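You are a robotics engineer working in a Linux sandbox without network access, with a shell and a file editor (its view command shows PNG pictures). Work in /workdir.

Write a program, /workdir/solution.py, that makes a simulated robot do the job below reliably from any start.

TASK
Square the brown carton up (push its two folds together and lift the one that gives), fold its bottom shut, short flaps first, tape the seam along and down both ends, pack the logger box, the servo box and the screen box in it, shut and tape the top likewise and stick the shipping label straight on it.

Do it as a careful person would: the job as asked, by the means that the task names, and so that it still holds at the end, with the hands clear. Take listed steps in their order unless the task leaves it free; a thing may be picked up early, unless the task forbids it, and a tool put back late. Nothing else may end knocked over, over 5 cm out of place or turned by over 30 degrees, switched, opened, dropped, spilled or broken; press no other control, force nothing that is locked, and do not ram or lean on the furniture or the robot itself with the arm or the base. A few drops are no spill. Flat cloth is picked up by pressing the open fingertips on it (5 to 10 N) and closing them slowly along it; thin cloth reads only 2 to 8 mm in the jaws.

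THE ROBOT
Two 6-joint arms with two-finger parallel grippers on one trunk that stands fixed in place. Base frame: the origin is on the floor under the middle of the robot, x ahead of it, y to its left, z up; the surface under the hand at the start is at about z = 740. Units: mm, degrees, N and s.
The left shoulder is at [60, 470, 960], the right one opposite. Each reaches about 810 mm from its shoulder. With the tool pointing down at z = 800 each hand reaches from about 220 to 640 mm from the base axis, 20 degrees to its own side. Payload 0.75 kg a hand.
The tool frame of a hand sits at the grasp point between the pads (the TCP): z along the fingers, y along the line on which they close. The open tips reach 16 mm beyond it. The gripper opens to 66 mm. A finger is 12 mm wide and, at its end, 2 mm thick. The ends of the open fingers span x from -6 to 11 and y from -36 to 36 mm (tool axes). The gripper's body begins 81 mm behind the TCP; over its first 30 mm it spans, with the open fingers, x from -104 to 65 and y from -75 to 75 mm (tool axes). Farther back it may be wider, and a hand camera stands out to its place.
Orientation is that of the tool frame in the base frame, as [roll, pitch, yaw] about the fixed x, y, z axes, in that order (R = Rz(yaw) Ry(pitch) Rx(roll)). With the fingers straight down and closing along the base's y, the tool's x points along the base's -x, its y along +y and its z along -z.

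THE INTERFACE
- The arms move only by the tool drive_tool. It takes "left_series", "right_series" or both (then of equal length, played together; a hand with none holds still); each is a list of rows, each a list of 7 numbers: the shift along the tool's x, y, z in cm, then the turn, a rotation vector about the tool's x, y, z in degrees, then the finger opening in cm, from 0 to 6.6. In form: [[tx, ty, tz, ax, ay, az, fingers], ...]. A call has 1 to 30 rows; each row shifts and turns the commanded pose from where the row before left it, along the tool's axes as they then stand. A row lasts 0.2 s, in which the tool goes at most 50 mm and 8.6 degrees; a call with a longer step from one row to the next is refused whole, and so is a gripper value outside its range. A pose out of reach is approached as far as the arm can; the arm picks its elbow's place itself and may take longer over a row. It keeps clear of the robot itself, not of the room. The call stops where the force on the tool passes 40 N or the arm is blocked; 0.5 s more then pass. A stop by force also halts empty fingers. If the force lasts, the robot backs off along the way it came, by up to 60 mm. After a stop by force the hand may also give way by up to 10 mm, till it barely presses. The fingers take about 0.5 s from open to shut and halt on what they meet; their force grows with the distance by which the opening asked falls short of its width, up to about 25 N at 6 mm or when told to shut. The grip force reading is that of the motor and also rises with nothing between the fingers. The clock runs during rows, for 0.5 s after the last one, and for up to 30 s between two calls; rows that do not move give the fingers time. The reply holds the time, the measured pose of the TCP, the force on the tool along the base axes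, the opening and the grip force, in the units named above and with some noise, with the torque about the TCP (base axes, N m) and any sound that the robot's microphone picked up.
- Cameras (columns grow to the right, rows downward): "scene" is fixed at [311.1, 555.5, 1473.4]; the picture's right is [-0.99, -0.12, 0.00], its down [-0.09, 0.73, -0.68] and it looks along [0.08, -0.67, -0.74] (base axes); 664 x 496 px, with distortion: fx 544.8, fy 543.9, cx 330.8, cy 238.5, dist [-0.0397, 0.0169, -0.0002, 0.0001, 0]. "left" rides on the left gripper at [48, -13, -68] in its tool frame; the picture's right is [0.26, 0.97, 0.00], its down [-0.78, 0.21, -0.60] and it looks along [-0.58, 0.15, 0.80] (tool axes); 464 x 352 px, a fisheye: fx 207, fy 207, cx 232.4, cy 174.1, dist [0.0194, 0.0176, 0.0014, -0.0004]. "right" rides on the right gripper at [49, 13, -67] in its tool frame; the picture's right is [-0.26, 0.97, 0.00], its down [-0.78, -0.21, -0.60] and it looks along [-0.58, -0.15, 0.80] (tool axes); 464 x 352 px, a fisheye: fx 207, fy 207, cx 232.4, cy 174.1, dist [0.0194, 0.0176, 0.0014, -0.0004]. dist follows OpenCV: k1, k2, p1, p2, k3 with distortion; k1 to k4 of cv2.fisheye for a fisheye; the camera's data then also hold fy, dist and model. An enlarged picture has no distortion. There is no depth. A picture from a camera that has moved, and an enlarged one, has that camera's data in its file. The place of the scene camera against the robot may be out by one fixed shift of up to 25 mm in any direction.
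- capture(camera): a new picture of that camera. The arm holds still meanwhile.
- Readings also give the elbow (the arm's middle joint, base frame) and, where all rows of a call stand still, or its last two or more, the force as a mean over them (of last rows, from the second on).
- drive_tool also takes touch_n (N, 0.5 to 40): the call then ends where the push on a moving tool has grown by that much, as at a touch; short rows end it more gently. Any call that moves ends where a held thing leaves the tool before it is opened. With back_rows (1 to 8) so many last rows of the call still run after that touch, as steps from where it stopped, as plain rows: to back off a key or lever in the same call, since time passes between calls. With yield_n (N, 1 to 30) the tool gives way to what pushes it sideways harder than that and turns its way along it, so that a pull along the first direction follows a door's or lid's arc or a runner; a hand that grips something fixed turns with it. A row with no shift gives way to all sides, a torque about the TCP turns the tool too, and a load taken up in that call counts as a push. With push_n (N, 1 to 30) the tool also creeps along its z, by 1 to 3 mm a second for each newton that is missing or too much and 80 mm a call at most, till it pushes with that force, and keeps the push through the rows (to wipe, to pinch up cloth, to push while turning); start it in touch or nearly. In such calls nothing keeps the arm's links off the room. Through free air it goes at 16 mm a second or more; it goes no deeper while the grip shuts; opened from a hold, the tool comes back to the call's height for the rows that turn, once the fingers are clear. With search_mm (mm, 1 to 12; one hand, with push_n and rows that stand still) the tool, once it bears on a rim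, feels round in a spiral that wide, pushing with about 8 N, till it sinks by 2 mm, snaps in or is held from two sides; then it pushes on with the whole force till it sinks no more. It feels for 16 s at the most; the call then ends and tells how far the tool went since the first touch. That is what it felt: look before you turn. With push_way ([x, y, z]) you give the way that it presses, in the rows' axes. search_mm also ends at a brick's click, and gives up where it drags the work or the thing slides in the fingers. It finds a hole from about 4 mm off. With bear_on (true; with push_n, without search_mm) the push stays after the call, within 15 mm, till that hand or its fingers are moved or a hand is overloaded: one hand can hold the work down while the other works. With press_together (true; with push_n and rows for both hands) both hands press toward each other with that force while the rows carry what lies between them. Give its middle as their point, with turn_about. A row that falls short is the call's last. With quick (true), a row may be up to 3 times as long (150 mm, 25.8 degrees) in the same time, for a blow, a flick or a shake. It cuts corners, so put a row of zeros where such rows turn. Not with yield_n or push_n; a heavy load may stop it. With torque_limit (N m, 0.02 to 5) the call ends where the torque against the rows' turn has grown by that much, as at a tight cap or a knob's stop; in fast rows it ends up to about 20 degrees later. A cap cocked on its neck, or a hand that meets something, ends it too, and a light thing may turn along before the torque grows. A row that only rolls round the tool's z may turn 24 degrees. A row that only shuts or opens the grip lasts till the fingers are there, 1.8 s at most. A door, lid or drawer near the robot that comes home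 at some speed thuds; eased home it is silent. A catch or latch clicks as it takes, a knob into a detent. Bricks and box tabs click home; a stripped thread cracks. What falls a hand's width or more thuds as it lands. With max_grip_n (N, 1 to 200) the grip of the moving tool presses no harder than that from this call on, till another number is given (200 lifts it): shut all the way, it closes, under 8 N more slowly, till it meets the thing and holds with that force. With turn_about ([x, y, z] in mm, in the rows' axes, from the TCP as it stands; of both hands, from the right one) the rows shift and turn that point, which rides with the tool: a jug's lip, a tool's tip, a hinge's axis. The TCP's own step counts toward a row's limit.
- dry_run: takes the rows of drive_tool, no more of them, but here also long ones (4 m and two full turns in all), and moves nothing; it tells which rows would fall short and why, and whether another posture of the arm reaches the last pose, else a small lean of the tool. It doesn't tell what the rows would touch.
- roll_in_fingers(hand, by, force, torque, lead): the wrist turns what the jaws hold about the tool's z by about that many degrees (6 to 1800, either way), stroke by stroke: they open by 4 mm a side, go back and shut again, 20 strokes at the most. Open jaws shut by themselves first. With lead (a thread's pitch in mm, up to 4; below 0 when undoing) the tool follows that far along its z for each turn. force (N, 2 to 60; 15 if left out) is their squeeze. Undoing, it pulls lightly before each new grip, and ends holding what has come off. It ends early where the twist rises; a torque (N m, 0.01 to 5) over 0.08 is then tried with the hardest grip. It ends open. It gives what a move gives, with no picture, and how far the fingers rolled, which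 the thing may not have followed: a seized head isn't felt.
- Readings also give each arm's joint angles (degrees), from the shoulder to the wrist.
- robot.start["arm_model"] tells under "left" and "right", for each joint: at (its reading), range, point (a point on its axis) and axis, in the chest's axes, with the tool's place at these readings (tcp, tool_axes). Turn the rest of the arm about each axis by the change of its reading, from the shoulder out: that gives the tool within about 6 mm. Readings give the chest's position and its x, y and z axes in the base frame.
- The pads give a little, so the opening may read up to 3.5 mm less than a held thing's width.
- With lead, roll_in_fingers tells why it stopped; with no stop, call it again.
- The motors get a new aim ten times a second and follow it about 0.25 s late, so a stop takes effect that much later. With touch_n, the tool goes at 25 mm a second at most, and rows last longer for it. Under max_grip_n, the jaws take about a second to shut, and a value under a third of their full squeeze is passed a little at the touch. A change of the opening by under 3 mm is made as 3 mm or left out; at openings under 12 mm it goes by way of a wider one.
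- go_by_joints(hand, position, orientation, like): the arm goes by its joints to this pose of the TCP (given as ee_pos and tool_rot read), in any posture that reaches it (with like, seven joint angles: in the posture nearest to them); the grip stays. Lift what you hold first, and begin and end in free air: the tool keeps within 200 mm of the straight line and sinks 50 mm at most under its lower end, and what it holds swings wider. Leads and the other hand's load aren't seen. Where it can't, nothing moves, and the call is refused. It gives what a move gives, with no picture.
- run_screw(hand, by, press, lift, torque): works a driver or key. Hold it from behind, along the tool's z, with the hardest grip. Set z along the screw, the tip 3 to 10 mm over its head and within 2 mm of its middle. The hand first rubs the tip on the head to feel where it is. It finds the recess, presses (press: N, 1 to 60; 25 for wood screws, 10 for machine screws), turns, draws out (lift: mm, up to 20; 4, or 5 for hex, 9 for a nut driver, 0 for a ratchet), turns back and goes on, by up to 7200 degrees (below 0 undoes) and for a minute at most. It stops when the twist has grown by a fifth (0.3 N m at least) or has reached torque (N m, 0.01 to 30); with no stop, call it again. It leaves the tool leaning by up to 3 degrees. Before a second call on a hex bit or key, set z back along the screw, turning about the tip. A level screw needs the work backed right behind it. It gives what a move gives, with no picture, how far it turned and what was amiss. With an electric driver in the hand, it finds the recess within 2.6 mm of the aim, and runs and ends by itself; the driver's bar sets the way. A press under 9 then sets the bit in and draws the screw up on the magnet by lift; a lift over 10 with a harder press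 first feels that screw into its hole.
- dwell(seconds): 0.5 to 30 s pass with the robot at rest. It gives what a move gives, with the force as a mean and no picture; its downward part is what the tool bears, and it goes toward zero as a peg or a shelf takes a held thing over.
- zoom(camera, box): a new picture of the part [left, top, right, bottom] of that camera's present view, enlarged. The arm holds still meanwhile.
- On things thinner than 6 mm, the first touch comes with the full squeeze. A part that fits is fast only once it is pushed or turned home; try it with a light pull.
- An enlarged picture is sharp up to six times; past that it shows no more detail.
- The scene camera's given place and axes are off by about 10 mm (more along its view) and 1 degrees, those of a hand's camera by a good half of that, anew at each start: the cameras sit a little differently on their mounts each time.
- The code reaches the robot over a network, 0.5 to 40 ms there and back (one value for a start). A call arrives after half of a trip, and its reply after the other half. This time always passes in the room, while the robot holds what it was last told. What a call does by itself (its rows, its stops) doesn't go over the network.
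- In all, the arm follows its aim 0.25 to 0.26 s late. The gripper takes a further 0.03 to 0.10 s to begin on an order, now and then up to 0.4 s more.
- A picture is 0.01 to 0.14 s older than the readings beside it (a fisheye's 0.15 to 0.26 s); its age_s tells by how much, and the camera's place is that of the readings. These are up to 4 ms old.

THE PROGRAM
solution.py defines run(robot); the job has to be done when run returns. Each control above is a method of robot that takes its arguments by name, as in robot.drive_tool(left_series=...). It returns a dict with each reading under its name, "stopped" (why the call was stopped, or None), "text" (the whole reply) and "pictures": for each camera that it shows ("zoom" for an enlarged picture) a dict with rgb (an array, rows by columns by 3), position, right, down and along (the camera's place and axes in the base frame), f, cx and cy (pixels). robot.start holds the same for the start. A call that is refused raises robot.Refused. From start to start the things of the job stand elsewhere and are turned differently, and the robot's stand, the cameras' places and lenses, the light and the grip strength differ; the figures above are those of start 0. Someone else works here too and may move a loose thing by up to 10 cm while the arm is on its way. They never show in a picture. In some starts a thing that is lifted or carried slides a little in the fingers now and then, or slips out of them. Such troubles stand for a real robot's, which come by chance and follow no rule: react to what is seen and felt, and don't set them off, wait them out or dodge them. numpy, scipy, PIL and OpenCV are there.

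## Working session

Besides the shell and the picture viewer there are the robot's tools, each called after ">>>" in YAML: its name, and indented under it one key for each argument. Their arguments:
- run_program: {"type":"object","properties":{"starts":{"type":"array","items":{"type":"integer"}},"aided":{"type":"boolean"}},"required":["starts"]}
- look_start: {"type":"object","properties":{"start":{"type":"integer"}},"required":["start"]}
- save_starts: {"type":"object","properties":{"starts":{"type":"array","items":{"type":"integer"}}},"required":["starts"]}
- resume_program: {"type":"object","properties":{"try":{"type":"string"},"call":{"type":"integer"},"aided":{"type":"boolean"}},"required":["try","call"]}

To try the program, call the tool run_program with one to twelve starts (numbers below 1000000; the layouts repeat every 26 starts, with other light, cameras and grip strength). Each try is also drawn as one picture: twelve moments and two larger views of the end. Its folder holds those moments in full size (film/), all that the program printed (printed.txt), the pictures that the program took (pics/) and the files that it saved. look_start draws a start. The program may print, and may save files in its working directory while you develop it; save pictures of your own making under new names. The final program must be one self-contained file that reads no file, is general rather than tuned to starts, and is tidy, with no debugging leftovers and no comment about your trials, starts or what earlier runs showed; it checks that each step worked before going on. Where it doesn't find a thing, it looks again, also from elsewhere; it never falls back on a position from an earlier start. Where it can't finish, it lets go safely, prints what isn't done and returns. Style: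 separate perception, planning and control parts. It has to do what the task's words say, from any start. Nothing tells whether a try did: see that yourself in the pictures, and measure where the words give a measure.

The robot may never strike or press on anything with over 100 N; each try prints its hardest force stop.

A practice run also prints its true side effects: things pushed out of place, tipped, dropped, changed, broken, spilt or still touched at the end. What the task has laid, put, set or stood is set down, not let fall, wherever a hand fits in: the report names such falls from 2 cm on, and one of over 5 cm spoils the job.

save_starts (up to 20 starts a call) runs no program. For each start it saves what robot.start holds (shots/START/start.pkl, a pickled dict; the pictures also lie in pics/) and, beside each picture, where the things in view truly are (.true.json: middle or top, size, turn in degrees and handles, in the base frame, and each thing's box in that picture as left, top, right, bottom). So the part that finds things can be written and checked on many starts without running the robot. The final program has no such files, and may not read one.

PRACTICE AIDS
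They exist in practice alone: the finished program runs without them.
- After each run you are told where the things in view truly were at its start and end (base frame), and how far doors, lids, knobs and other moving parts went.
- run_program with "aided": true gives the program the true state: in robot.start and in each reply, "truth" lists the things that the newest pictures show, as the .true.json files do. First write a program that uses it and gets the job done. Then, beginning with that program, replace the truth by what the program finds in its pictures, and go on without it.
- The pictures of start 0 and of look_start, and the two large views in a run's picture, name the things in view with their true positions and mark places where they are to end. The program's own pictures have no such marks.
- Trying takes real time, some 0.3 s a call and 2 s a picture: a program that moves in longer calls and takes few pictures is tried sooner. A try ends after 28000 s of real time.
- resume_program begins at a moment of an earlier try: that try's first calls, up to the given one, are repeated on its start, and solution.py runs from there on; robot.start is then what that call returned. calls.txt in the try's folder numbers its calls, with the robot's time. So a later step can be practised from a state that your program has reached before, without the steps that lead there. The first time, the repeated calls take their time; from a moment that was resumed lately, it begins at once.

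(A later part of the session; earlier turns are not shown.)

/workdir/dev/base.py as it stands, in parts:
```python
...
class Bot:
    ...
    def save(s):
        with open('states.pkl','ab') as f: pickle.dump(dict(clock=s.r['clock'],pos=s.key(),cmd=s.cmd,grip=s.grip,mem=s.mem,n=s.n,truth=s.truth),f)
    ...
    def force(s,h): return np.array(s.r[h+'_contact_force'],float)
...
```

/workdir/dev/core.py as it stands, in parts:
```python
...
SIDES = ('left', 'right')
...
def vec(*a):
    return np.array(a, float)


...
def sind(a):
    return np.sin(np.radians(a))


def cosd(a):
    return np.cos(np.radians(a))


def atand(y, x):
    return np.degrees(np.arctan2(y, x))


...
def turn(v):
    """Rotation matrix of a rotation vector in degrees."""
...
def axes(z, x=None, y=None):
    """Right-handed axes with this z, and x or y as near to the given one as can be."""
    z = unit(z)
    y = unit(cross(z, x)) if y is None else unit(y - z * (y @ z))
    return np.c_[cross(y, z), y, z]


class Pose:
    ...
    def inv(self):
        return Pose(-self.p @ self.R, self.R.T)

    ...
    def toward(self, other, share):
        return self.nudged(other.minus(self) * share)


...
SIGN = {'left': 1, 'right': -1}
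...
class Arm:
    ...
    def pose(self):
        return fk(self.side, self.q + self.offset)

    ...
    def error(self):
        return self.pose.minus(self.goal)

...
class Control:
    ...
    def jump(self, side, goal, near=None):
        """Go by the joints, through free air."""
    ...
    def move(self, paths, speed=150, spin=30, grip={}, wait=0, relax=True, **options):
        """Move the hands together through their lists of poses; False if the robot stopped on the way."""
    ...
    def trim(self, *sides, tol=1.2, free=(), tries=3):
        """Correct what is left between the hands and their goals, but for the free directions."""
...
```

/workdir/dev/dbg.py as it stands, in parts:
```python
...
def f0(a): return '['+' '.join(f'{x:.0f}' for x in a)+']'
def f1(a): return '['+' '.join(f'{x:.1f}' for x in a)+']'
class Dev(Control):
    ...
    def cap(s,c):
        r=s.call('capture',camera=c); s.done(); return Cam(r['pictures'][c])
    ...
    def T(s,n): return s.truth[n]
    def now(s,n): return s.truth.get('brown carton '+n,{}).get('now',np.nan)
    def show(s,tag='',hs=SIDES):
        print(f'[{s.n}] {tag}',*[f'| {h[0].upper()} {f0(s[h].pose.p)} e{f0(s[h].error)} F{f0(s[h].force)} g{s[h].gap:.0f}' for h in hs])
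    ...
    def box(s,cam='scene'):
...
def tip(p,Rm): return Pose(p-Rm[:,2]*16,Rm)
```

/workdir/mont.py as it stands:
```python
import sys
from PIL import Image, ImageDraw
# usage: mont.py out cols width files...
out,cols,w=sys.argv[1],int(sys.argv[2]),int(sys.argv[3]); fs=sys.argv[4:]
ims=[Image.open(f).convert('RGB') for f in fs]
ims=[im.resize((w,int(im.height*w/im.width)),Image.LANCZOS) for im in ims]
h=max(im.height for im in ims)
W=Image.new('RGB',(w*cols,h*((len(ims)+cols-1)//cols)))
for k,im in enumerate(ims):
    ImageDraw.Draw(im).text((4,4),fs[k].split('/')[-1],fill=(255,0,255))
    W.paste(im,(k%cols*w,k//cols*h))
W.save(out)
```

>>> resume_program:
  try: "025_start0"
  call: 71
  aided: true

```text
start 0: the program ran to its end; ended at 104 s after 20 calls; force stops 0; side effects: none; picture: runs/028_start0/film.png
truly, at the start (base frame, mm): brown carton middle [324.0, -44.0, 742.0], turned -94.0 degrees; logger box middle [542.0, 143.0, 760.0], turned -27.0 degrees; brown carton inside top [284.0, -41.0, 818.0], turned -94.0 degrees; servo box middle [605.0, -196.0, 757.0], turned 141.0 degrees; screen box middle [520.0, -31.0, 755.0], turned 75.0 degrees; shipping label middle [539.0, -321.0, 815.0], turned -87.0 degrees; brown carton back top flap middle [396.0, -200.0, 751.0], turned to 0.0 degrees (shut 90.0, open 0.0); brown carton back wall middle [312.0, -194.0, 751.0], turned to 178.0 degrees (shut 90.0, open 0.0); brown carton back bottom flap middle [229.0, -187.0, 751.0], turned to 0.0 degrees (shut 90.0, open 0.0); brown carton front top flap middle [407.0, -51.0, 742.0], turned to 0.0 degrees (shut 90.0, open 0.0); label feeder middle [565.0, -320.0, 777.0], turned -87.0 degrees; brown carton left top flap middle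 [406.0, -15.0, 748.0], turned to 0.0 degrees (shut 90.0, open 0.0); brown carton left wall middle [327.0, -9.0, 748.0], turned to 2.0 degrees (shut 90.0, open 0.0); brown carton front bottom flap middle [240.0, -38.0, 742.0], turned to 0.0 degrees (shut 90.0, open 0.0); brown carton left bottom flap middle [247.0, -3.0, 748.0], turned to 0.0 degrees (shut 90.0, open 0.0); red tape gun middle [458.0, -501.0, 769.0], turned 3.0 degrees
truly, at the end (base frame, mm): brown carton middle [343.0, -133.0, 861.0], turned -1.0 degrees; logger box middle [542.0, 143.0, 760.0], turned -27.0 degrees; brown carton inside top [345.0, -56.0, 901.0], turned -1.0 degrees; servo box middle [605.0, -196.0, 757.0], turned 141.0 degrees; screen box middle [520.0, -31.0, 755.0], turned 75.0 degrees; shipping label middle [539.0, -321.0, 815.0], turned -87.0 degrees; brown carton back bottom flap middle [357.0, 25.0, 945.0], turned to -6.7 degrees (shut 90.0, open 0.0); brown carton right bottom flap middle [462.0, -59.0, 941.0], turned to -0.0 degrees (shut 90.0, open 0.0); brown carton back wall middle [357.0, 20.0, 861.0], turned to 94.0 degrees (shut 90.0, open 0.0); brown carton left bottom flap middle [238.0, -53.0, 941.0], turned to 0.0 degrees (shut 90.0, open 0.0); brown carton front bottom flap middle [343.0, -133.0, 945.0], turned to 0.1 degrees (shut 90.0, open 0.0); brown carton right wall middle [462.0, -59.0, 861.0], turned to 86.0 degrees (shut 90.0, open 0.0); brown carton left wall middle [238.0, -53.0, 861.0], turned to 86.0 degrees (shut 90.0, open 0.0); brown carton back top flap middle [357.0, 20.0, 778.0], turned to -0.0 degrees (shut 90.0, open 0.0); brown carton right top flap middle [462.0, -59.0, 782.0], turned to -0.3 degrees (shut 90.0, open 0.0); brown carton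 left top flap middle [239.0, -53.0, 782.0], turned to 1.3 degrees (shut 90.0, open 0.0)
truly, parts that move: brown carton back top flap turns from 90 (shut) to 0 (open) degrees: 0 at the start, -1.5 to 0 on the way, -0 at the end; brown carton back wall turns from 90 (shut) to 0 (open) degrees: 178 at the start, 87.4 to 178 on the way, 94 at the end; brown carton back bottom flap turns from 90 (shut) to 0 (open) degrees: 0 at the start, -6.7 to 0.7 on the way, -6.7 at the end; brown carton front top flap turns from 90 (shut) to 0 (open) degrees: 0 at the start, 0 to 0.7 on the way, 0.7 at the end; brown carton left top flap turns from 90 (shut) to 0 (open) degrees: 0 at the start, 0 to 1.3 on the way, 1.3 at the end; brown carton left wall turns from 90 (shut) to 0 (open) degrees: 2 at the start, 2 to 92.6 on the way, 86 at the end; brown carton front bottom flap turns from 90 (shut) to 0 (open) degrees: 0 at the start, 0 to 0.1 on the way, 0.1 at the end; brown carton left bottom flap turns from 90 (shut) to 0 (open) degrees: 0 at the start, 0 to 0 on the way, 0 at the end
resumed; match 0.05 call 71
     box [345 2 819] u[-0.08, -1.0, 0.0] v[1.0, -0.08, -0.0] th93 bot(f,r,b,l) - -0 0 0 top - -0 0 0 res 1.1
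     box [345 2 819] u[-0.08, -1.0, 0.0] v[1.0, -0.08, -0.0] th93 bot(f,r,b,l) 0 -0 0 0 top - -0 0 0 res 1.1
     box [345 2 819] u[-0.08, -1.0, -0.0] v[1.0, -0.08, 0.0] th93 bot(f,r,b,l) 0 -0 0 0 top 1 -0 0 0 res 1.1
[80]  | L [297 5 895] e[-1 -0 -0 0 0 -0] F[0 4 1] g44 | R [314 -397 1040] e[-3 -0 2 1 -1 -0] F[-0 -1 -2] g0
     box [347 2 819] u[-0.08, -1.0, 0.0] v[1.0, -0.08, -0.0] th92 bot(f,r,b,l) 0 -0 1 0 top 1 -0 0 0 res 1.1
[82] shut | L [297 5 895] e[-1 -0 -0 -0 -0 -0] F[-0 3 0] g2 | R [314 -397 1040] e[-3 -0 2 1 -1 -0] F[1 -1 -0] g0
     box [347 2 819] u[-0.08, -1.0, -0.0] v[1.0, -0.08, -0.0] th92 bot(f,r,b,l) 0 -0 1 0 top 1 -0 0 0 res 1.4
[ 85.1  34.8  94.8 -95.9  82.9  40.1]
[ 83.5  36.   83.9 -83.3  83.5  37.8]
[ 81.   37.7  72.9 -71.1  85.6  36.1]
[ 77.8  39.8  62.3 -59.4  88.8  35.4]
[ 74.   42.   52.7 -47.9  92.6  36.4]
[ 69.8  43.9  45.  -36.3  96.1  39.3]
[ 65.3  44.8  40.9 -24.4  97.8  44.3]
[ 60.8  43.9  41.9 -12.1  96.2  50.6]
[56.4 41.7 47.3  0.2 91.2 56.5]
[85] up | L [360 17 949] e[-1 1 -1 0 0 -0] F[-9 14 -6] g3 | R [315 -397 1040] e[-3 -0 2 1 -1 -0] F[1 -0 -1] g0
     box [349 -58 893] u[1.0, -0.01, 0.01] v[0.01, 0.02, -1.0] th86 bot(f,r,b,l) 0 -0 -7 0 top - -0 0 1 res 1.1
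[87] down | L [361 14 916] e[0 -2 7 -1 -0 -1] F[10 -12 8] g3 | R [315 -397 1040] e[-3 -0 2 1 -1 -0] F[1 -0 -1] g0
     box [350 -62 861] u[1.0, -0.02, 0.0] v[0.0, 0.0, -1.0] th86 bot(f,r,b,l) 0 -0 -6 0 top - -0 -2 1 res 1.1
     box [350 -56 861] u[1.0, -0.02, -0.0] v[-0.0, -0.0, -1.0] th86 bot(f,r,b,l) 0 -0 -7 0 top - -0 -0 1 res 0.9
```

```bash
cd /workdir
tail -2 runs/028_start0/calls.txt
cat > solution.py <<'E'
import sys; sys.path.insert(0,'/workdir/dev')
from dbg import *
def run(robot):
    c=Dev(robot,0); L,R=c['left'],c['right']
    c.move(dict(left=L.goal+vec(-60,60,0)),grip=dict(left=0,right=0))
    B=c.box(); u,v,w=B.R.T
    def fold(h,name,H,n,Rm,tops):
        def at(phi):
            r=np.interp(phi,[0,60,130],[58,55,38]); d=Z*cosd(phi)+n*sind(phi); o=Z*sind(phi)-n*cosd(phi)
            return tip(H+d*r+o*np.interp(phi,[0,90],[8,2]),Rm(phi))
        c.jump(h,at(-15)+Z*30); c.move({h:at(-15)}); c.trim(h); c.cap('scene')
        for top in tops:
            c.move({h:[at(p) for p in np.arange(0 if top==tops[0] else 30,top+1,10)]},speed=60); a=c.now(name); c.show(hs=[h])
            c.move({h:[at(p) for p in np.arange(top,29,-10)]},speed=60); print(top,a,c.now(name)); c.box()
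        c.move({h:c[h].goal+Z*40+SIGN[h]*Y*120})
    fold('left','left bottom flap',B.at(-111.75,-41.7,0),u,lambda p:axes(-Z*cosd(30)+u*sind(30),x=-u),(90,110,130,150))
    B=c.box(); u,v,w=B.R.T
    fold('right','right bottom flap',B.at(111.75,-41.7,0),-u,lambda p:axes(-Z+Y*np.interp(p,[0,90],[.45,.1]),x=-u),(130,))
    c.box()
E
```

```text
90 103.6 s drive_tool
91 103.6 s capture
```

>>> resume_program:
  try: "028_start0"
  call: 91
  aided: true

```text
start 0: the program crashed; ended at 135 s after 20 calls; force stops 0; side effects: none; picture: runs/029_start0/film.png
truly, at the start (base frame, mm): brown carton middle [324.0, -44.0, 742.0], turned -94.0 degrees; logger box middle [542.0, 143.0, 760.0], turned -27.0 degrees; brown carton inside top [284.0, -41.0, 818.0], turned -94.0 degrees; servo box middle [605.0, -196.0, 757.0], turned 141.0 degrees; screen box middle [520.0, -31.0, 755.0], turned 75.0 degrees; shipping label middle [539.0, -321.0, 815.0], turned -87.0 degrees; brown carton back top flap middle [396.0, -200.0, 751.0], turned to 0.0 degrees (shut 90.0, open 0.0); brown carton back wall middle [312.0, -194.0, 751.0], turned to 178.0 degrees (shut 90.0, open 0.0); brown carton back bottom flap middle [229.0, -187.0, 751.0], turned to 0.0 degrees (shut 90.0, open 0.0); brown carton front top flap middle [407.0, -51.0, 742.0], turned to 0.0 degrees (shut 90.0, open 0.0); label feeder middle [565.0, -320.0, 777.0], turned -87.0 degrees; brown carton left top flap middle [406.0, -15.0, 748.0], turned to 0.0 degrees (shut 90.0, open 0.0); brown carton left wall middle [327.0, -9.0, 748.0], turned to 2.0 degrees (shut 90.0, open 0.0); brown carton front bottom flap middle [240.0, -38.0, 742.0], turned to 0.0 degrees (shut 90.0, open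 0.0); brown carton left bottom flap middle [247.0, -3.0, 748.0], turned to 0.0 degrees (shut 90.0, open 0.0); red tape gun middle [458.0, -501.0, 769.0], turned 3.0 degrees
truly, at the end (base frame, mm): brown carton middle [393.0, -153.0, 861.0], turned 7.0 degrees; logger box middle [542.0, 143.0, 760.0], turned -27.0 degrees; brown carton inside top [383.0, -77.0, 901.0], turned 7.0 degrees; servo box middle [605.0, -196.0, 757.0], turned 141.0 degrees; screen box middle [538.0, -33.0, 755.0], turned 86.0 degrees; shipping label middle [539.0, -321.0, 815.0], turned -87.0 degrees; brown carton back bottom flap middle [403.0, 5.0, 945.0], turned to -6.7 degrees (shut 90.0, open 0.0); brown carton left bottom flap middle [288.0, -90.0, 941.0], turned to 1.5 degrees (shut 90.0, open 0.0); brown carton left wall middle [287.0, -90.0, 861.0], turned to 78.6 degrees (shut 90.0, open 0.0); brown carton back wall middle [403.0, 0.0, 861.0], turned to 101.4 degrees (shut 90.0, open 0.0); brown carton front bottom flap middle [393.0, -153.0, 945.0], turned to 0.1 degrees (shut 90.0, open 0.0); brown carton left top flap middle [288.0, -90.0, 782.0], turned to 1.3 degrees (shut 90.0, open 0.0); brown carton back top flap middle [403.0, 1.0, 778.0], turned to -0.8 degrees (shut 90.0, open 0.0); brown carton right bottom flap middle [509.0, -63.0, 941.0], turned to -0.0 degrees (shut 90.0, open 0.0); brown carton right wall middle [509.0, -63.0, 861.0], turned to 78.6 degrees (shut 90.0, open 0.0); red tape gun middle [458.0, -501.0, 769.0], turned 3.0 degrees
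truly, parts that move: brown carton back top flap turns from 90 (shut) to 0 (open) degrees: 0 at the start, -1.5 to 0 on the way, -0.8 at the end; brown carton back wall turns from 90 (shut) to 0 (open) degrees: 178 at the start, 87.4 to 178 on the way, 101.4 at the end; brown carton back bottom flap turns from 90 (shut) to 0 (open) degrees: 0 at the start, -6.7 to 0.7 on the way, -6.7 at the end; brown carton front top flap turns from 90 (shut) to 0 (open) degrees: 0 at the start, 0 to 1.8 on the way, 1.7 at the end; brown carton left top flap turns from 90 (shut) to 0 (open) degrees: 0 at the start, 0 to 1.3 on the way, 1.3 at the end; brown carton left wall turns from 90 (shut) to 0 (open) degrees: 2 at the start, 2 to 92.6 on the way, 78.6 at the end; brown carton front bottom flap turns from 90 (shut) to 0 (open) degrees: 0 at the start, 0 to 0.1 on the way, 0.1 at the end; brown carton left bottom flap turns from 90 (shut) to 0 (open) degrees: 0 at the start, 0 to 1.5 on the way, 1.5 at the end
resumed; match 0.02 call 91
     box [350 -56 861] u[1.0, -0.02, -0.0] v[-0.0, -0.0, -1.0] th86 bot(f,r,b,l) 0 -0 -7 0 top - -0 -0 1 res 0.9
[98]  | L [276 -54 918] e[-2 0 -1 0 -0 -0] F[-3 11 -4] g0
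90 0.7 0.7
     box [396 -75 861] u[0.99, 0.12, -0.0] v[-0.0, 0.0, -1.0] th80 bot(f,r,b,l) 0 -0 -7 1 top 1 - -0 1 res 0.9
[101]  | L [272 -52 904] e[1 2 0 -0 -0 0] F[-3 12 -2] g0
110 1.5 1.5
     box [397 -75 861] u[0.99, 0.12, -0.0] v[-0.0, 0.0, -1.0] th79 bot(f,r,b,l) 0 -0 -7 2 top 1 - -0 1 res 0.9
[104]  | L [261 -53 894] e[0 1 -1 -0 -0 -0] F[0 1 -3] g0
130 1.5 1.5
     box [397 -76 861] u[0.99, 0.13, 0.0] v[0.0, 0.0, -1.0] th79 bot(f,r,b,l) 0 -0 -7 2 top 2 - -1 1 res 0.9
[107]  | L [252 -53 884] e[1 1 -1 -0 -0 0] F[2 -10 -1] g0
150 1.5 1.5
     box [398 -76 861] u[0.99, 0.13, -0.0] v[-0.0, 0.0, -1.0] th79 bot(f,r,b,l) 0 -0 -7 2 top 2 - -1 1 res 0.9
     box [398 -76 861] u[0.99, 0.13, -0.0] v[-0.0, 0.0, -1.0] th79 bot(f,r,b,l) 0 -0 -7 2 top - - -1 1 res 0.8
Traceback (most recent call last):
  File "solution.py", line 18, in run
    fold('right','right bottom flap',B.at(111.75,-41.7,0),-u,lambda p:axes(-Z+Y*np.interp(p,[0,90],[.45,.1]),x=-u),(130,))
    ~~~~^^^^^^^^^^^^^^^^^^^^^^^^^^^^^^^^^^^^^^^^^^^^^^^^^^^^^^^^^^^^^^^^^^^^^^^^^^^^^^^^^^^^^^^^^^^^^^^^^^^^^^^^^^^^^^^^^^
  File "solution.py", line 11, in fold
    c.jump(h,at(-15)+Z*30); c.move({h:at(-15)}); c.trim(h); c.cap('scene')
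    ~~~~~~^^^^^^^^^^^^^^^^
  File "/workdir/dev/core.py", line 241, in jump
    raise Failed(f'the {side} hand cannot reach {goal.p.round()}')
core.Failed: the right hand cannot reach [ 531.  -66. 1002.]
```

```bash
cd /workdir && ls runs/029_start0/film; python3 mont.py tmp/m.png 3 500 $(ls runs/029_start0/film/* | head -6)
```

```text
00_76s.png
01_82s.png
02_97s.png
03_104s.png
04_104s.png
05_105s.png
06_114s.png
07_120s.png
08_126s.png
09_133s.png
10_135s.png
11_135s.png
```

View /workdir/tmp/m.png

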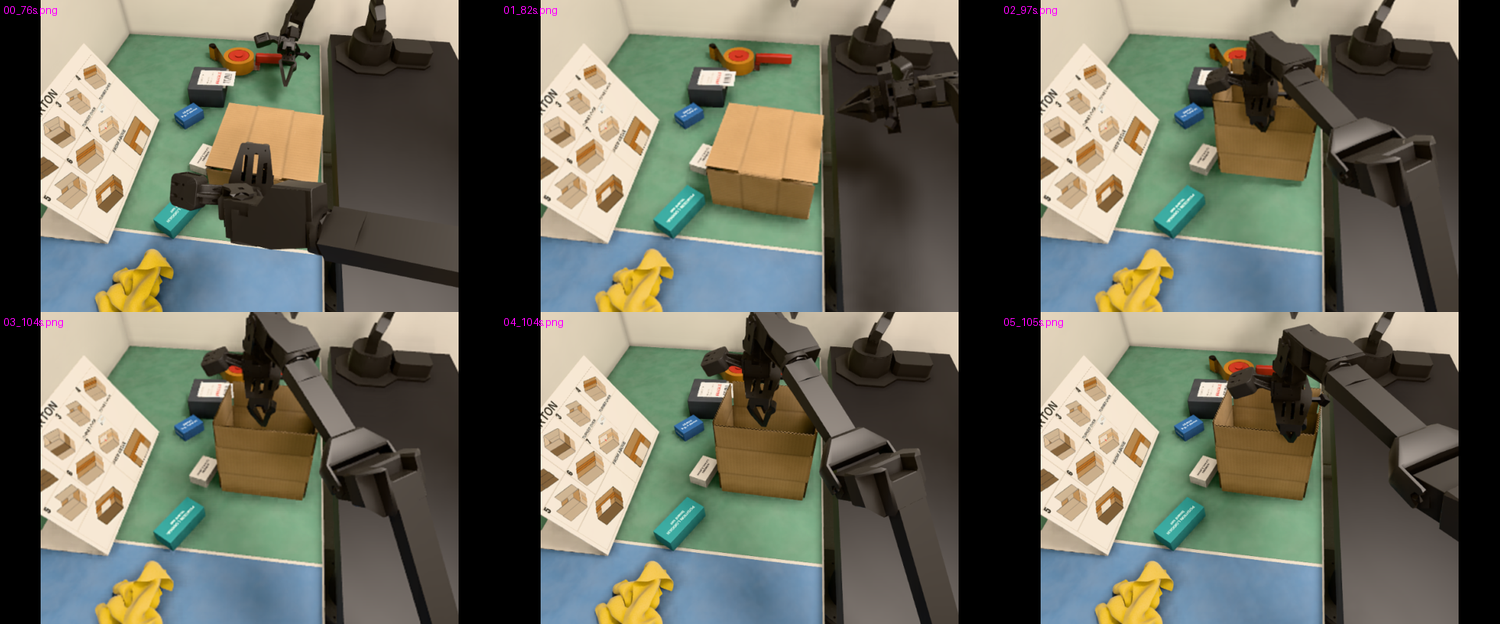

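```bash
cd /workdir
cat > solution.py <<'E'
import sys; sys.path.insert(0,'/workdir/dev')
from dbg import *
def run(robot):
    c=Dev(robot,0); L,R=c['left'],c['right']
    c.move(dict(left=L.goal+vec(-100,100,0)),grip=dict(left=0,right=0))
    B=c.box(); u,v,w=B.R.T
    def arc(H,n,Rm):
        def at(phi):
            r=np.interp(phi,[0,60,130],[62,55,38]); d=Z*cosd(phi)+n*sind(phi); o=Z*sind(phi)-n*cosd(phi)
            return tip(H+d*r+o*np.interp(phi,[0,90],[8,2]),Rm(phi))
        return at
    A=dict(left=arc(B.at(-111.75,-41.7,0),u,lambda p:axes(-Z*cosd(35)+u*sind(35),x=-u)),right=arc(B.at(111.75,-41.7,0),-u,lambda p:axes(-Z+Y*np.interp(p,[0,90],[.45,.1]),x=-u)))
    for h in SIDES: c.jump(h,A[h](-12)+Z*30)
    c.move({h:A[h](-12) for h in SIDES}); c.trim(*SIDES); c.cap('scene')
    nw=lambda:f"{c.now('left bottom flap')}/{c.now('right bottom flap')}"
    for p in range(0,151,15):
        c.move({h:A[h](p) for h in SIDES},speed=60,relax=False); print(p,nw(),f0(c.T('brown carton back wall')['centre']),c.now('back wall'),f0(L.force),f0(R.force))
    c.box()
    for p in range(135,59,-15):
        c.move({h:A[h](p) for h in SIDES},speed=60,relax=False); print(p,nw())
    c.move({h:c[h].goal+Z*70 for h in SIDES}); c.box()
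E
```

```text
(no output)
```

>>> resume_program:
  try: "028_start0"
  call: 91
  aided: true

```text
start 0: the program ran to its end; ended at 128 s after 27 calls; force stops 1, the hardest at 40 N; side effects: none; picture: runs/030_start0/film.png
truly, at the start (base frame, mm): brown carton middle [324.0, -44.0, 742.0], turned -94.0 degrees; logger box middle [542.0, 143.0, 760.0], turned -27.0 degrees; brown carton inside top [284.0, -41.0, 818.0], turned -94.0 degrees; servo box middle [605.0, -196.0, 757.0], turned 141.0 degrees; screen box middle [520.0, -31.0, 755.0], turned 75.0 degrees; shipping label middle [539.0, -321.0, 815.0], turned -87.0 degrees; brown carton back top flap middle [396.0, -200.0, 751.0], turned to 0.0 degrees (shut 90.0, open 0.0); brown carton back wall middle [312.0, -194.0, 751.0], turned to 178.0 degrees (shut 90.0, open 0.0); brown carton back bottom flap middle [229.0, -187.0, 751.0], turned to 0.0 degrees (shut 90.0, open 0.0); brown carton front top flap middle [407.0, -51.0, 742.0], turned to 0.0 degrees (shut 90.0, open 0.0); label feeder middle [565.0, -320.0, 777.0], turned -87.0 degrees; brown carton left top flap middle [406.0, -15.0, 748.0], turned to 0.0 degrees (shut 90.0, open 0.0); brown carton left wall middle [327.0, -9.0, 748.0], turned to 2.0 degrees (shut 90.0, open 0.0); brown carton front bottom flap middle [240.0, -38.0, 742.0], turned to 0.0 degrees (shut 90.0, open 0.0); brown carton left bottom flap middle [247.0, -3.0, 748.0], turned to 0.0 degrees (shut 90.0, open 0.0); red tape gun middle [458.0, -501.0, 769.0], turned 3.0 degrees
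truly, at the end (base frame, mm): brown carton middle [335.0, -135.0, 861.0], turned -2.0 degrees; logger box middle [542.0, 143.0, 760.0], turned -27.0 degrees; brown carton inside top [337.0, -58.0, 901.0], turned -2.0 degrees; servo box middle [605.0, -196.0, 757.0], turned 141.0 degrees; screen box middle [520.0, -31.0, 755.0], turned 75.0 degrees; shipping label middle [539.0, -321.0, 815.0], turned -87.0 degrees; brown carton right bottom flap middle [425.0, -59.0, 929.0], turned to 47.9 degrees (shut 90.0, open 0.0); brown carton left bottom flap middle [255.0, -57.0, 932.0], turned to 41.7 degrees (shut 90.0, open 0.0); brown carton front bottom flap middle [335.0, -136.0, 945.0], turned to -1.5 degrees (shut 90.0, open 0.0); brown carton back bottom flap middle [347.0, 26.0, 945.0], turned to -10.5 degrees (shut 90.0, open 0.0); brown carton right wall middle [453.0, -61.0, 861.0], turned to 86.7 degrees (shut 90.0, open 0.0); brown carton back wall middle [347.0, 19.0, 861.0], turned to 93.3 degrees (shut 90.0, open 0.0); brown carton left wall middle [229.0, -55.0, 861.0], turned to 86.7 degrees (shut 90.0, open 0.0); brown carton right top flap middle [453.0, -61.0, 782.0], turned to -0.3 degrees (shut 90.0, open 0.0); brown carton back top flap middle [347.0, 18.0, 778.0], turned to 0.3 degrees (shut 90.0, open 0.0); brown carton front top flap middle [335.0, -134.0, 778.0], turned to 1.5 degrees (shut 90.0, open 0.0)
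truly, parts that move: brown carton back top flap turns from 90 (shut) to 0 (open) degrees: 0 at the start, 0 to 4.1 on the way, 0.3 at the end; brown carton back wall turns from 90 (shut) to 0 (open) degrees: 178 at the start, 90.7 to 178 on the way, 93.3 at the end; brown carton back bottom flap turns from 90 (shut) to 0 (open) degrees: 0 at the start, -13 to 0 on the way, -10.5 at the end; brown carton front top flap turns from 90 (shut) to 0 (open) degrees: 0 at the start, -1 to 2.9 on the way, 1.5 at the end; brown carton left top flap turns from 90 (shut) to 0 (open) degrees: 0 at the start, 0 to 1.3 on the way, 1.3 at the end; brown carton left wall turns from 90 (shut) to 0 (open) degrees: 2 at the start, 2 to 89.3 on the way, 86.7 at the end; brown carton front bottom flap turns from 90 (shut) to 0 (open) degrees: 0 at the start, -7.4 to 0.1 on the way, -1.5 at the end; brown carton left bottom flap turns from 90 (shut) to 0 (open) degrees: 0 at the start, 0 to 76.9 on the way, 41.7 at the end
resumed; match 0.02 call 91
     box [350 -56 861] u[1.0, -0.03, 0.0] v[0.0, -0.0, -1.0] th86 bot(f,r,b,l) 0 -0 -7 0 top - - -0 1 res 0.9
0 0.0/1.2 [357 20 861] 94.0 [-3 18 -2] [20 15 4]
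15 5.7/8.3 [355 21 861] 94.1 [-4 17 -2] [21 14 2]
30 13.3/16.7 [355 21 861] 94.1 [-6 17 -0] [12 6 -1]
45 24.5/33.2 [355 21 861] 94.1 [-7 -3 6] [17 12 2]
60 44.1/54.2 [355 22 861] 94.1 [-4 -5 8] [6 1 7]
75 62.2/73.2 [355 23 861] 94.1 [-4 -3 13] [-10 -13 1]
90 71.6/78.4 [355 23 861] 94.1 [-4 -1 21] [-14 -19 10]
105 74.8/79.4 [355 23 861] 94.1 [-4 -3 27] [-4 -6 25]
120 76.2/79.9 [355 24 861] 94.0 [-4 -5 32] [-19 -21 22]
[108] STOP stopped in row 1 (right hand): the force on the tool passed its limit at 40 N (the readings are from after the
135 76.8/80.4 [355 24 861] 93.2 [-2 11 -0] [11 10 2]
150 76.9/83.0 [355 26 861] 93.2 [3 -4 11] [-20 -19 22]
     box [350 -51 861] u[1.0, -0.02, 0.0] v[0.0, -0.0, -1.0] th87 bot(f,r,b,l) -3 83 -10 77 top - -0 4 1 res 1.4
135 69.3/83.5
120 55.6/89.4
105 52.2/86.2
90 49.9/72.7
75 45.3/62.8
60 41.7/50.5
     box [341 -58 861] u[1.0, -0.02, -0.0] v[-0.0, -0.0, -1.0] th87 bot(f,r,b,l) -2 48 -10 42 top 2 -0 0 - res 1.2
```

```bash
cd /workdir && ls runs/030_start0/film runs/030_start0/pics; python3 - <<'E'
from PIL import Image
import glob
fs=sorted(glob.glob('/workdir/runs/030_start0/film/*'))[5:11]
W=Image.new('RGB',(1500,900))
for k,f in enumerate(fs):
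    im=Image.open(f); print(im.size); w,h=im.size
    W.paste(im.crop((int(w*.36),0,int(w*.76),int(h*.6))).resize((500,450),Image.LANCZOS),(k%3*500,k//3*450))
W.save('/workdir/tmp/m.png')
E
```

```text
runs/030_start0/film:
00_104s.png
01_104s.png
02_106s.png
03_106s.png
04_112s.png
05_112s.png
06_118s.png
07_122s.png
08_128s.png
09_128s.png
10_128s.png
11_128s.png

runs/030_start0/pics:
114_scene.json
114_scene.png
116_scene.json
116_scene.png
122_scene.json
122_scene.png
135_scene.json
135_scene.png
144_scene.json
144_scene.png
(640, 400)
(640, 400)
(640, 400)
(640, 400)
(640, 400)
(640, 400)
```

View /workdir/tmp/m.png

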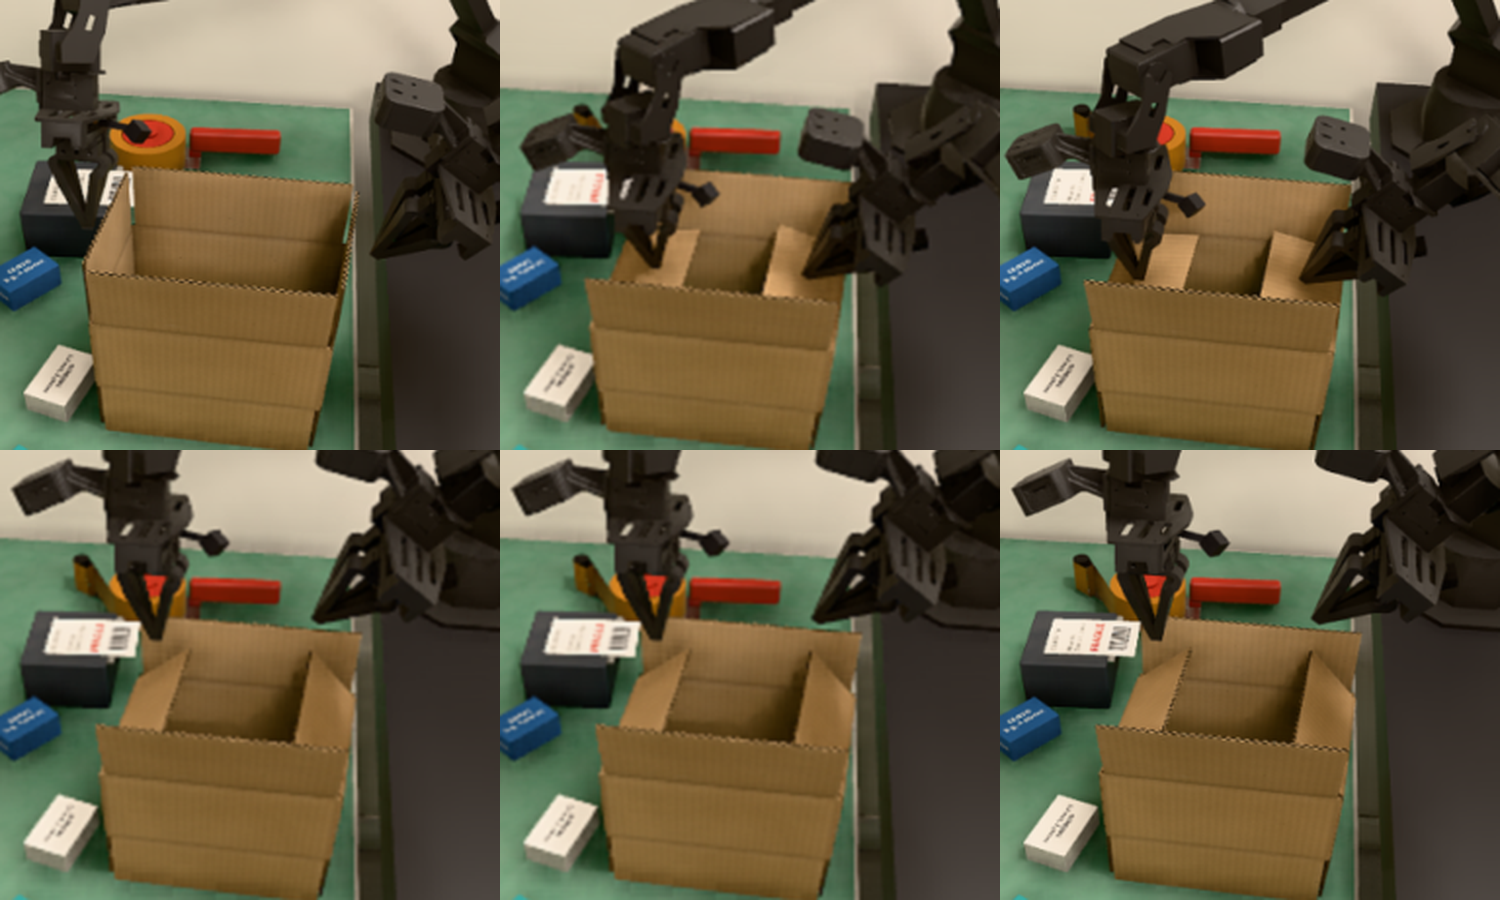

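```bash
cd /workdir && cat > dev/hist.py <<'E'
import sys,pickle; sys.path.insert(0,'/workdir/dev')
from dbg import *
def hist(run):
    out=[]
    with open(f'/workdir/runs/{run}/st2.pkl','rb') as f:
        while True:
            try: out.append(pickle.load(f))
            except Exception: return out
E
cd dev && python3 - <<'E'
from hist import *
for e in hist('030_start0'):
    if 96<e['n']<112:
        o=[]
        for h,n,s in(('left','left',1),('right','right',-1)):
            t=e['truth'][f'brown carton {n} bottom flap']; A=e['arms'][h]; tp=A.pose.at(0,0,16)-vec(*t['pivot']); g=A.goal.at(0,0,16)-vec(*t['pivot'])
            o.append(f"{h} tip{f0(tp)} ang{atand(s*tp[0],tp[2]):.0f} goal{atand(s*g[0],g[2]):.0f} flap {t['now']} e{f1(A.error)} F{f0(A.force)}")
        print(e['n'],*o)
E
```

```text
97 left tip[-20 1 59] ang-19 goal-19 flap 0.0 e[0.5 0.7 -0.3 0.1 0.1 0.2] F[-1 4 -3] right tip[20 -1 60] ang-18 goal-19 flap -0.0 e[-0.6 -0.5 0.4 -0.1 0.3 -0.1] F[3 2 1]
98 left tip[-20 1 59] ang-19 goal-19 flap 0.0 e[0.5 0.7 -0.3 0.1 0.1 0.2] F[-1 4 -3] right tip[20 -1 60] ang-18 goal-19 flap -0.0 e[-0.6 -0.5 0.4 -0.1 0.3 -0.1] F[3 2 1]
99 left tip[-6 1 61] ang-6 goal-7 flap 0.0 e[1.3 1.0 -1.2 -0.1 0.0 0.4] F[-3 18 -2] right tip[9 0 61] ang-8 goal-7 flap 1.2 e[0.9 -0.4 -1.1 -0.2 -0.0 -0.3] F[20 15 4]
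100 left tip[2 -2 58] ang2 goal10 flap 5.7 e[-8.0 -1.6 -2.0 -0.1 0.3 -0.4] F[-4 17 -2] right tip[-0 -7 59] ang0 goal7 flap 8.3 e[7.0 -7.5 -0.7 -0.3 0.1 -1.2] F[21 14 2]
101 left tip[8 -6 52] ang9 goal25 flap 13.3 e[-17.1 -5.0 -2.1 0.0 0.5 -1.4] F[-6 17 -0] right tip[-8 -13 55] ang8 goal23 flap 16.7 e[14.0 -12.8 0.9 -0.1 -0.2 -1.8] F[12 6 -1]
102 left tip[15 -9 42] ang19 goal41 flap 24.5 e[-22.9 -6.9 -1.6 -0.2 0.5 -2.0] F[-7 -3 6] right tip[-22 -9 48] ang24 goal39 flap 33.2 e[13.1 -8.7 3.9 0.4 -0.6 -1.5] F[17 12 2]
103 left tip[28 -9 34] ang40 goal56 flap 44.1 e[-18.6 -7.1 2.8 -0.5 -0.0 -2.0] F[-4 -5 8] right tip[-33 -9 33] ang45 goal55 flap 54.2 e[10.6 -8.7 1.6 0.0 -0.5 -1.2] F[6 1 7]
104 left tip[37 -10 24] ang57 goal72 flap 62.2 e[-13.5 -6.1 7.8 -0.5 -0.5 -1.7] F[-4 -3 13] right tip[-40 -7 18] ang66 goal71 flap 73.2 e[6.8 -5.6 1.8 -0.3 0.0 -0.9] F[-10 -13 1]
105 left tip[39 -10 19] ang65 goal88 flap 71.6 e[-9.8 -6.3 16.2 -0.9 -1.2 -1.4] F[-4 -1 21] right tip[-40 -6 13] ang72 goal87 flap 78.4 e[5.5 -4.6 11.1 0.4 -0.3 -0.6] F[-14 -19 10]
106 left tip[40 -10 17] ang67 goal102 flap 74.8 e[-4.4 -6.2 25.8 -1.3 -1.9 -1.2] F[-4 -3 27] right tip[-37 -3 12] ang73 goal103 flap 79.4 e[3.7 -1.1 20.9 1.4 -0.9 -0.0] F[-4 -6 25]
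107 left tip[40 -11 16] ang69 goal116 flap 76.2 e[2.5 -5.8 33.7 -1.9 -2.7 -1.0] F[-4 -5 32] right tip[-33 1 11] ang72 goal118 flap 79.9 e[1.3 3.1 28.9 1.8 -1.2 0.3] F[-19 -21 22]
108 left tip[40 -10 16] ang68 goal117 flap 76.8 e[2.9 -5.3 33.9 -2.0 -3.0 -0.9] F[-2 11 -0] right tip[-31 2 10] ang71 goal71 flap 80.4 e[0.0 0.0 0.0 0.0 0.0 0.0] F[11 10 2]
109 left tip[41 -10 16] ang69 goal147 flap 76.9 e[18.7 -3.4 46.9 -2.6 -3.8 0.3] F[3 -4 11] right tip[-28 5 8] ang74 goal146 flap 83.0 e[-7.8 9.3 39.7 2.7 -1.8 1.0] F[-20 -19 22]
110 left tip[41 -10 16] ang69 goal147 flap 76.9 e[18.7 -3.4 46.9 -2.6 -3.8 0.3] F[3 -4 11] right tip[-28 5 8] ang74 goal146 flap 83.0 e[-7.8 9.3 39.7 2.7 -1.8 1.0] F[-20 -19 22]
111 left tip[38 -11 20] ang62 goal132 flap 69.3 e[8.6 -6.0 44.8 -2.9 -3.2 -0.2] F[0 2 -1] right tip[-29 5 8] ang74 goal132 flap 83.5 e[-0.6 7.0 33.3 2.8 -2.4 0.6] F[10 11 14]
```

```bash
cd /workdir/dev && python3 - <<'E'
from hist import *
for e in hist('024_start0'):
    t=e['truth'][f'brown carton back bottom flap']; A=e['arms']['left']; tp=A.pose.at(0,0,16)-vec(*t['pivot'])
    print(e['n'],f"tip{f0(tp)} flap {t['now']} e{f1(A.error)} F{f0(A.force)} R{f0(e['arms']['right'].force)}")
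E
```

```text
45 tip[55 112 -156] flap 0.0 e[7.5 5.9 3.3 0.0 -0.5 1.5] F[4 1 -3] R[2 -3 8]
46 tip[55 112 -156] flap 0.0 e[7.5 5.9 3.3 0.0 -0.5 1.5] F[4 1 -3] R[2 -3 8]
47 tip[53 167 41] flap 0.0 e[0.3 0.7 -1.8 0.1 0.4 0.2] F[4 -1 -1] R[2 -3 8]
48 tip[53 167 41] flap 0.0 e[0.3 0.7 -1.8 0.1 0.4 0.2] F[4 -1 -1] R[2 -3 8]
49 tip[-27 54 66] flap 0.0 e[-0.3 1.8 2.4 -0.3 0.2 -0.4] F[-2 12 -2] R[0 -2 9]
50 tip[-39 54 -7] flap 15.2 e[1.0 0.2 3.1 -0.3 -0.3 -0.1] F[-2 7 1] R[1 -4 10]
51 tip[-35 54 23] flap 2.6 e[0.8 -0.2 1.8 -0.3 -0.2 0.0] F[0 2 -2] R[0 -3 9]
53 tip[-35 53 -21] flap 32.6 e[-0.6 0.0 3.2 -0.1 -0.2 -0.2] F[-1 7 2] R[-1 -4 10]
54 tip[-36 53 21] flap 13.8 e[-0.0 0.2 0.1 -0.1 -0.1 0.0] F[-2 7 -2] R[-1 -4 10]
56 tip[-28 51 -32] flap 49.0 e[-4.0 -1.3 4.1 -0.0 -0.0 -0.1] F[-5 6 4] R[-1 -5 11]
57 tip[-35 53 22] flap 22.9 e[0.7 0.1 0.8 -0.3 -0.2 0.1] F[0 -1 -1] R[0 -2 9]
59 tip[-18 44 -46] flap 66.2 e[-10.9 -4.5 -0.5 0.3 0.1 -1.4] F[-5 8 2] R[-0 -2 10]
60 tip[-40 51 22] flap 33.5 e[1.4 -0.1 1.3 -0.3 -0.2 0.1] F[2 -1 -1] R[1 -3 9]
61 tip[-18 43 -47] flap 65.8 e[-7.9 -4.1 -1.7 0.0 0.4 -0.6] F[-4 -1 0] R[0 -3 9]
63 tip[-47 50 21] flap 36.6 e[-0.0 -0.5 -0.0 0.0 -0.1 0.0] F[-1 1 -1] R[1 -2 9]
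65 tip[-14 39 -45] flap 61.9 e[-2.8 -1.7 -1.2 0.4 0.2 -0.3] F[-1 -0 -3] R[0 -2 8]
66 tip[-68 45 17] flap 36.6 e[-1.1 -0.4 0.1 0.1 0.1 -0.1] F[-1 -3 -0] R[-0 -2 10]
68 tip[-24 38 -35] flap 47.5 e[-2.0 0.8 -1.9 0.5 0.3 0.2] F[-1 1 -2] R[-1 -0 7]
69 tip[-24 38 -35] flap 47.5 e[-2.0 0.8 -1.9 0.5 0.3 0.2] F[-1 1 -2] R[-1 -0 7]
70 tip[-90 43 25] flap 38.1 e[1.0 -0.2 1.7 -0.0 0.1 0.1] F[-0 4 -1] R[-1 -1 9]
72 tip[-90 42 26] flap 37.6 e[1.5 -1.1 2.6 -0.0 -0.0 0.2] F[-1 3 0] R[-0 -2 8]
```

```bash
cd /workdir
cat >> dev/core.py <<'E'

    def follow(self, paths, gain=.7, most=30, **options):
        """Go through the poses one by one against a load, making up for what the arms give way."""
        for poses in zip(*paths.values()):
            if not self.move(dict(zip(paths, poses)), relax=False, **options):
                return False
            for s in paths:
                self[s].fix[:3] = np.clip(self[s].fix[:3] - gain * self[s].error[:3], -most, most)
        return True
E
cat > solution.py <<'E'
import sys; sys.path.insert(0,'/workdir/dev')
from dbg import *
def run(robot):
    c=Dev(robot,0); L,R=c['left'],c['right']
    c.move(dict(right=R.goal+vec(0,-100,200),left=L.goal+Z*60))
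    B=c.box(); u,v,w=B.R.T
    t=B.at(0,-45.5+12,76.75)
    def entry(d): return tip(t-v*d,turn(-u*d*.22)@axes(v,x=-u))
    c.jump('left',entry(105)+Z*110); c.move(dict(left=entry(105)),grip=dict(left=45)); c.trim('left')
    c.move(dict(left=[entry(d) for d in (80,60,40,20,0)]),speed=80); c.trim('left')
    c.move(dict(left=None),grip=dict(left=0),wait=4); B=c.box()
    I=L.goal.inv()@B
    up=Pose(B.p+Z*65,B.R)
    end=Pose((320,0,740+120.5+25),np.c_[-Y,-Z,X])
    H=lambda P:P@I.inv()
    path=[H(up.toward(end,k/8)) for k in range(9)]
    c.move(dict(left=path),speed=100,spin=30); c.show('up'); c.box()
    c.move(dict(left=L.goal-Z*20),speed=50); c.show('down'); c.box()
    c.move(dict(left=None),grip=dict(left=40),wait=3); c.move(dict(left=[L.goal+Z*95,L.goal+vec(-50,200,110)])); B=c.box(); u,v,w=B.R.T
    def arc(H,n):
        def at(phi):
            r=np.interp(phi,[0,90,135],[64,64,50]); d=Z*cosd(phi)+n*sind(phi); o=Z*sind(phi)-n*cosd(phi); a=np.interp(phi,[0,90,135],[50,45,28])
            return tip(H+d*r+o*5,axes(-Z*cosd(a)+n*sind(a),x=-n))
        return at
    A=dict(left=arc(B.at(-111.75,-41.7,0),u),right=arc(B.at(111.75,-41.7,0),-u))
    for h in SIDES: c.jump(h,A[h](-15)+Z*30)
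    c.move({h:A[h](-15) for h in SIDES},grip=dict(left=56,right=56)); c.trim(*SIDES); c.cap('scene')
    nw=lambda:f"{c.now('left bottom flap')}/{c.now('right bottom flap')}"
    for p in range(0,146,9):
        c.follow({h:[A[h](p)] for h in SIDES},speed=60); print(p,nw(),c.now('left wall'),f0(L.force),f0(R.force),f0(L.fix[:3]),f0(R.fix[:3]))
        if max(L.force[2],R.force[2])>22: break
    c.box()
    for h in SIDES: c[h].fix[:]=0
    c.move({h:[A[h](q) for q in range(p,50,-15)] for h in SIDES},speed=60)
    c.move({h:c[h].goal+Z*70+SIGN[h]*Y*50 for h in SIDES}); c.box()
E
```

```text
(no output)
```

>>> resume_program:
  try: "025_start0"
  call: 71
  aided: true

```text
start 0: the program crashed; ended at 99 s after 16 calls; force stops 0; side effects: parcel back bottom is still touched; picture: runs/031_start0/film.png
truly, at the start (base frame, mm): brown carton middle [324.0, -44.0, 742.0], turned -94.0 degrees; logger box middle [542.0, 143.0, 760.0], turned -27.0 degrees; brown carton inside top [284.0, -41.0, 818.0], turned -94.0 degrees; servo box middle [605.0, -196.0, 757.0], turned 141.0 degrees; screen box middle [520.0, -31.0, 755.0], turned 75.0 degrees; shipping label middle [539.0, -321.0, 815.0], turned -87.0 degrees; brown carton back top flap middle [396.0, -200.0, 751.0], turned to 0.0 degrees (shut 90.0, open 0.0); brown carton back wall middle [312.0, -194.0, 751.0], turned to 178.0 degrees (shut 90.0, open 0.0); brown carton back bottom flap middle [229.0, -187.0, 751.0], turned to 0.0 degrees (shut 90.0, open 0.0); brown carton front top flap middle [407.0, -51.0, 742.0], turned to 0.0 degrees (shut 90.0, open 0.0); label feeder middle [565.0, -320.0, 777.0], turned -87.0 degrees; brown carton left top flap middle [406.0, -15.0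, 748.0], turned to 0.0 degrees (shut 90.0, open 0.0); brown carton left wall middle [327.0, -9.0, 748.0], turned to 2.0 degrees (shut 90.0, open 0.0); brown carton front bottom flap middle [240.0, -38.0, 742.0], turned to 0.0 degrees (shut 90.0, open 0.0); brown carton left bottom flap middle [247.0, -3.0, 748.0], turned to 0.0 degrees (shut 90.0, open 0.0); red tape gun middle [458.0, -501.0, 769.0], turned 3.0 degrees
truly, at the end (base frame, mm): brown carton middle [424.0, 114.0, 746.0], turned -87.0 degrees; logger box middle [575.0, 148.0, 760.0], turned -1.0 degrees; brown carton inside top [390.0, 112.0, 825.0], turned -87.0 degrees; servo box middle [605.0, -196.0, 757.0], turned 141.0 degrees; screen box middle [576.0, -21.0, 755.0], turned 88.0 degrees; shipping label middle [539.0, -321.0, 815.0], turned -87.0 degrees; brown carton back bottom flap middle [371.0, 4.0, 890.0], turned to -53.9 degrees (shut 90.0, open 0.0); brown carton back wall middle [437.0, 7.0, 854.0], turned to 135.7 degrees (shut 90.0, open 0.0); brown carton right bottom flap middle [356.0, -54.0, 804.0], turned to -0.0 degrees (shut 90.0, open 0.0); brown carton right wall middle [436.0, -51.0, 799.0], turned to 44.3 degrees (shut 90.0, open 0.0); brown carton back top flap middle [520.0, 12.0, 849.0], turned to -0.0 degrees (shut 90.0, open 0.0); brown carton right top flap middle [516.0, -46.0, 794.0], turned to 1.1 degrees (shut 90.0, open 0.0); brown carton front bottom flap middle [341.0, 110.0, 752.0], turned to 0.1 degrees (shut 90.0, open 0.0); brown carton left bottom flap middle [345.0, 168.0, 807.0], turned to 0.0 degrees (shut 90.0, open 0.0); brown carton left wall middle [425.0, 172.0, 802.0], turned to 44.3 degrees (shut 90.0, open 0.0); brown carton front top flap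 middle [508.0, 118.0, 742.0], turned to 2.9 degrees (shut 90.0, open 0.0)
truly, parts that move: brown carton back top flap turns from 90 (shut) to 0 (open) degrees: 0 at the start, 0 to 0 on the way, -0 at the end; brown carton back wall turns from 90 (shut) to 0 (open) degrees: 178 at the start, 87.4 to 178 on the way, 135.7 at the end; brown carton back bottom flap turns from 90 (shut) to 0 (open) degrees: 0 at the start, -83.7 to 0 on the way, -53.9 at the end; brown carton front top flap turns from 90 (shut) to 0 (open) degrees: 0 at the start, 0 to 3.5 on the way, 2.9 at the end; brown carton left top flap turns from 90 (shut) to 0 (open) degrees: 0 at the start, 0 to 0 on the way, 0 at the end; brown carton left wall turns from 90 (shut) to 0 (open) degrees: 2 at the start, 2 to 92.6 on the way, 44.3 at the end; brown carton front bottom flap turns from 90 (shut) to 0 (open) degrees: 0 at the start, 0 to 0.1 on the way, 0.1 at the end; brown carton left bottom flap turns from 90 (shut) to 0 (open) degrees: 0 at the start, 0 to 0 on the way, 0 at the end
resumed; match 0.05 call 71
     box [345 2 819] u[-0.08, -1.0, 0.0] v[1.0, -0.08, -0.0] th93 bot(f,r,b,l) - -0 0 0 top - -0 0 0 res 1.1
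[77] >> left hand out of reach, approached as far as the arm can: row 8 (row 8: the arm would meet the robot's body; short by 4.0 mm and 1.0 degrees)
[78] >> left hand out of reach, approached as far as the arm can: row 1 (row 1: the arm would meet the robot's body; short by 13.0 mm and 4.0 degrees)
[79] >> left hand out of reach, approached as far as the arm can: row 1 (row 1: the arm would meet the robot's body; short by 13.0 mm and 4.0 degrees)
[80] >> left hand out of reach, approached as far as the arm can: row 1 (row 1: the arm would meet the robot's body; short by 12.0 mm and 4.0 degrees)
     box [343 2 821] u[-0.08, -1.0, -0.0] v[1.0, -0.08, -0.03] th92 bot(f,r,b,l) 0 -0 -1 0 top 1 -0 0 0 res 1.1
[83] up | L [382 -3 906] e[-11 -3 -30 0 4 -0] F[-9 12 -3] g3 | R [315 -398 1041] e[-3 -1 2 1 -1 -0] F[-1 0 0] g0
     box [425 49 807] u[-0.02, -1.0, -0.0] v[1.0, -0.02, -0.06] th53 bot(f,r,b,l) 0 -0 -83 -0 top 4 1 -0 - res 1.2
[85] down | L [373 -4 878] e[-20 -4 -37 1 5 -1] F[3 -6 -1] g3 | R [315 -398 1041] e[-3 -1 2 1 -1 -0] F[-2 0 0] g0
     box [417 63 794] u[-0.02, -1.0, -0.01] v[1.0, -0.02, -0.07] th37 bot(f,r,b,l) 0 -0 -84 -0 top 3 1 0 - res 1.2
Traceback (most recent call last):
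  File "solution.py", line 19, in run
    c.move(dict(left=None),grip=dict(left=40),wait=3); c.move(dict(left=[L.goal+Z*95,L.goal+vec(-50,200,110)])); B=c.box(); u,v,w=B.R.T
                                                       ~~~~~~^^^^^^^^^^^^^^^^^^^^^^^^^^^^^^^^^^^^^^^^^^^^^^^^^^
  File "/workdir/dev/core.py", line 267, in move
    plan[s].append((goal, *arm.command(goal, *plan[s][-1][1:3])))
                           ~~~~~~~~~~~^^^^^^^^^^^^^^^^^^^^^^^^^
  File "/workdir/dev/core.py", line 207, in command
    raise Failed(f'the {self.side} hand cannot reach {goal.p.round()}')
core.Failed: the left hand cannot reach [ 393.   -0. 1011.]
```

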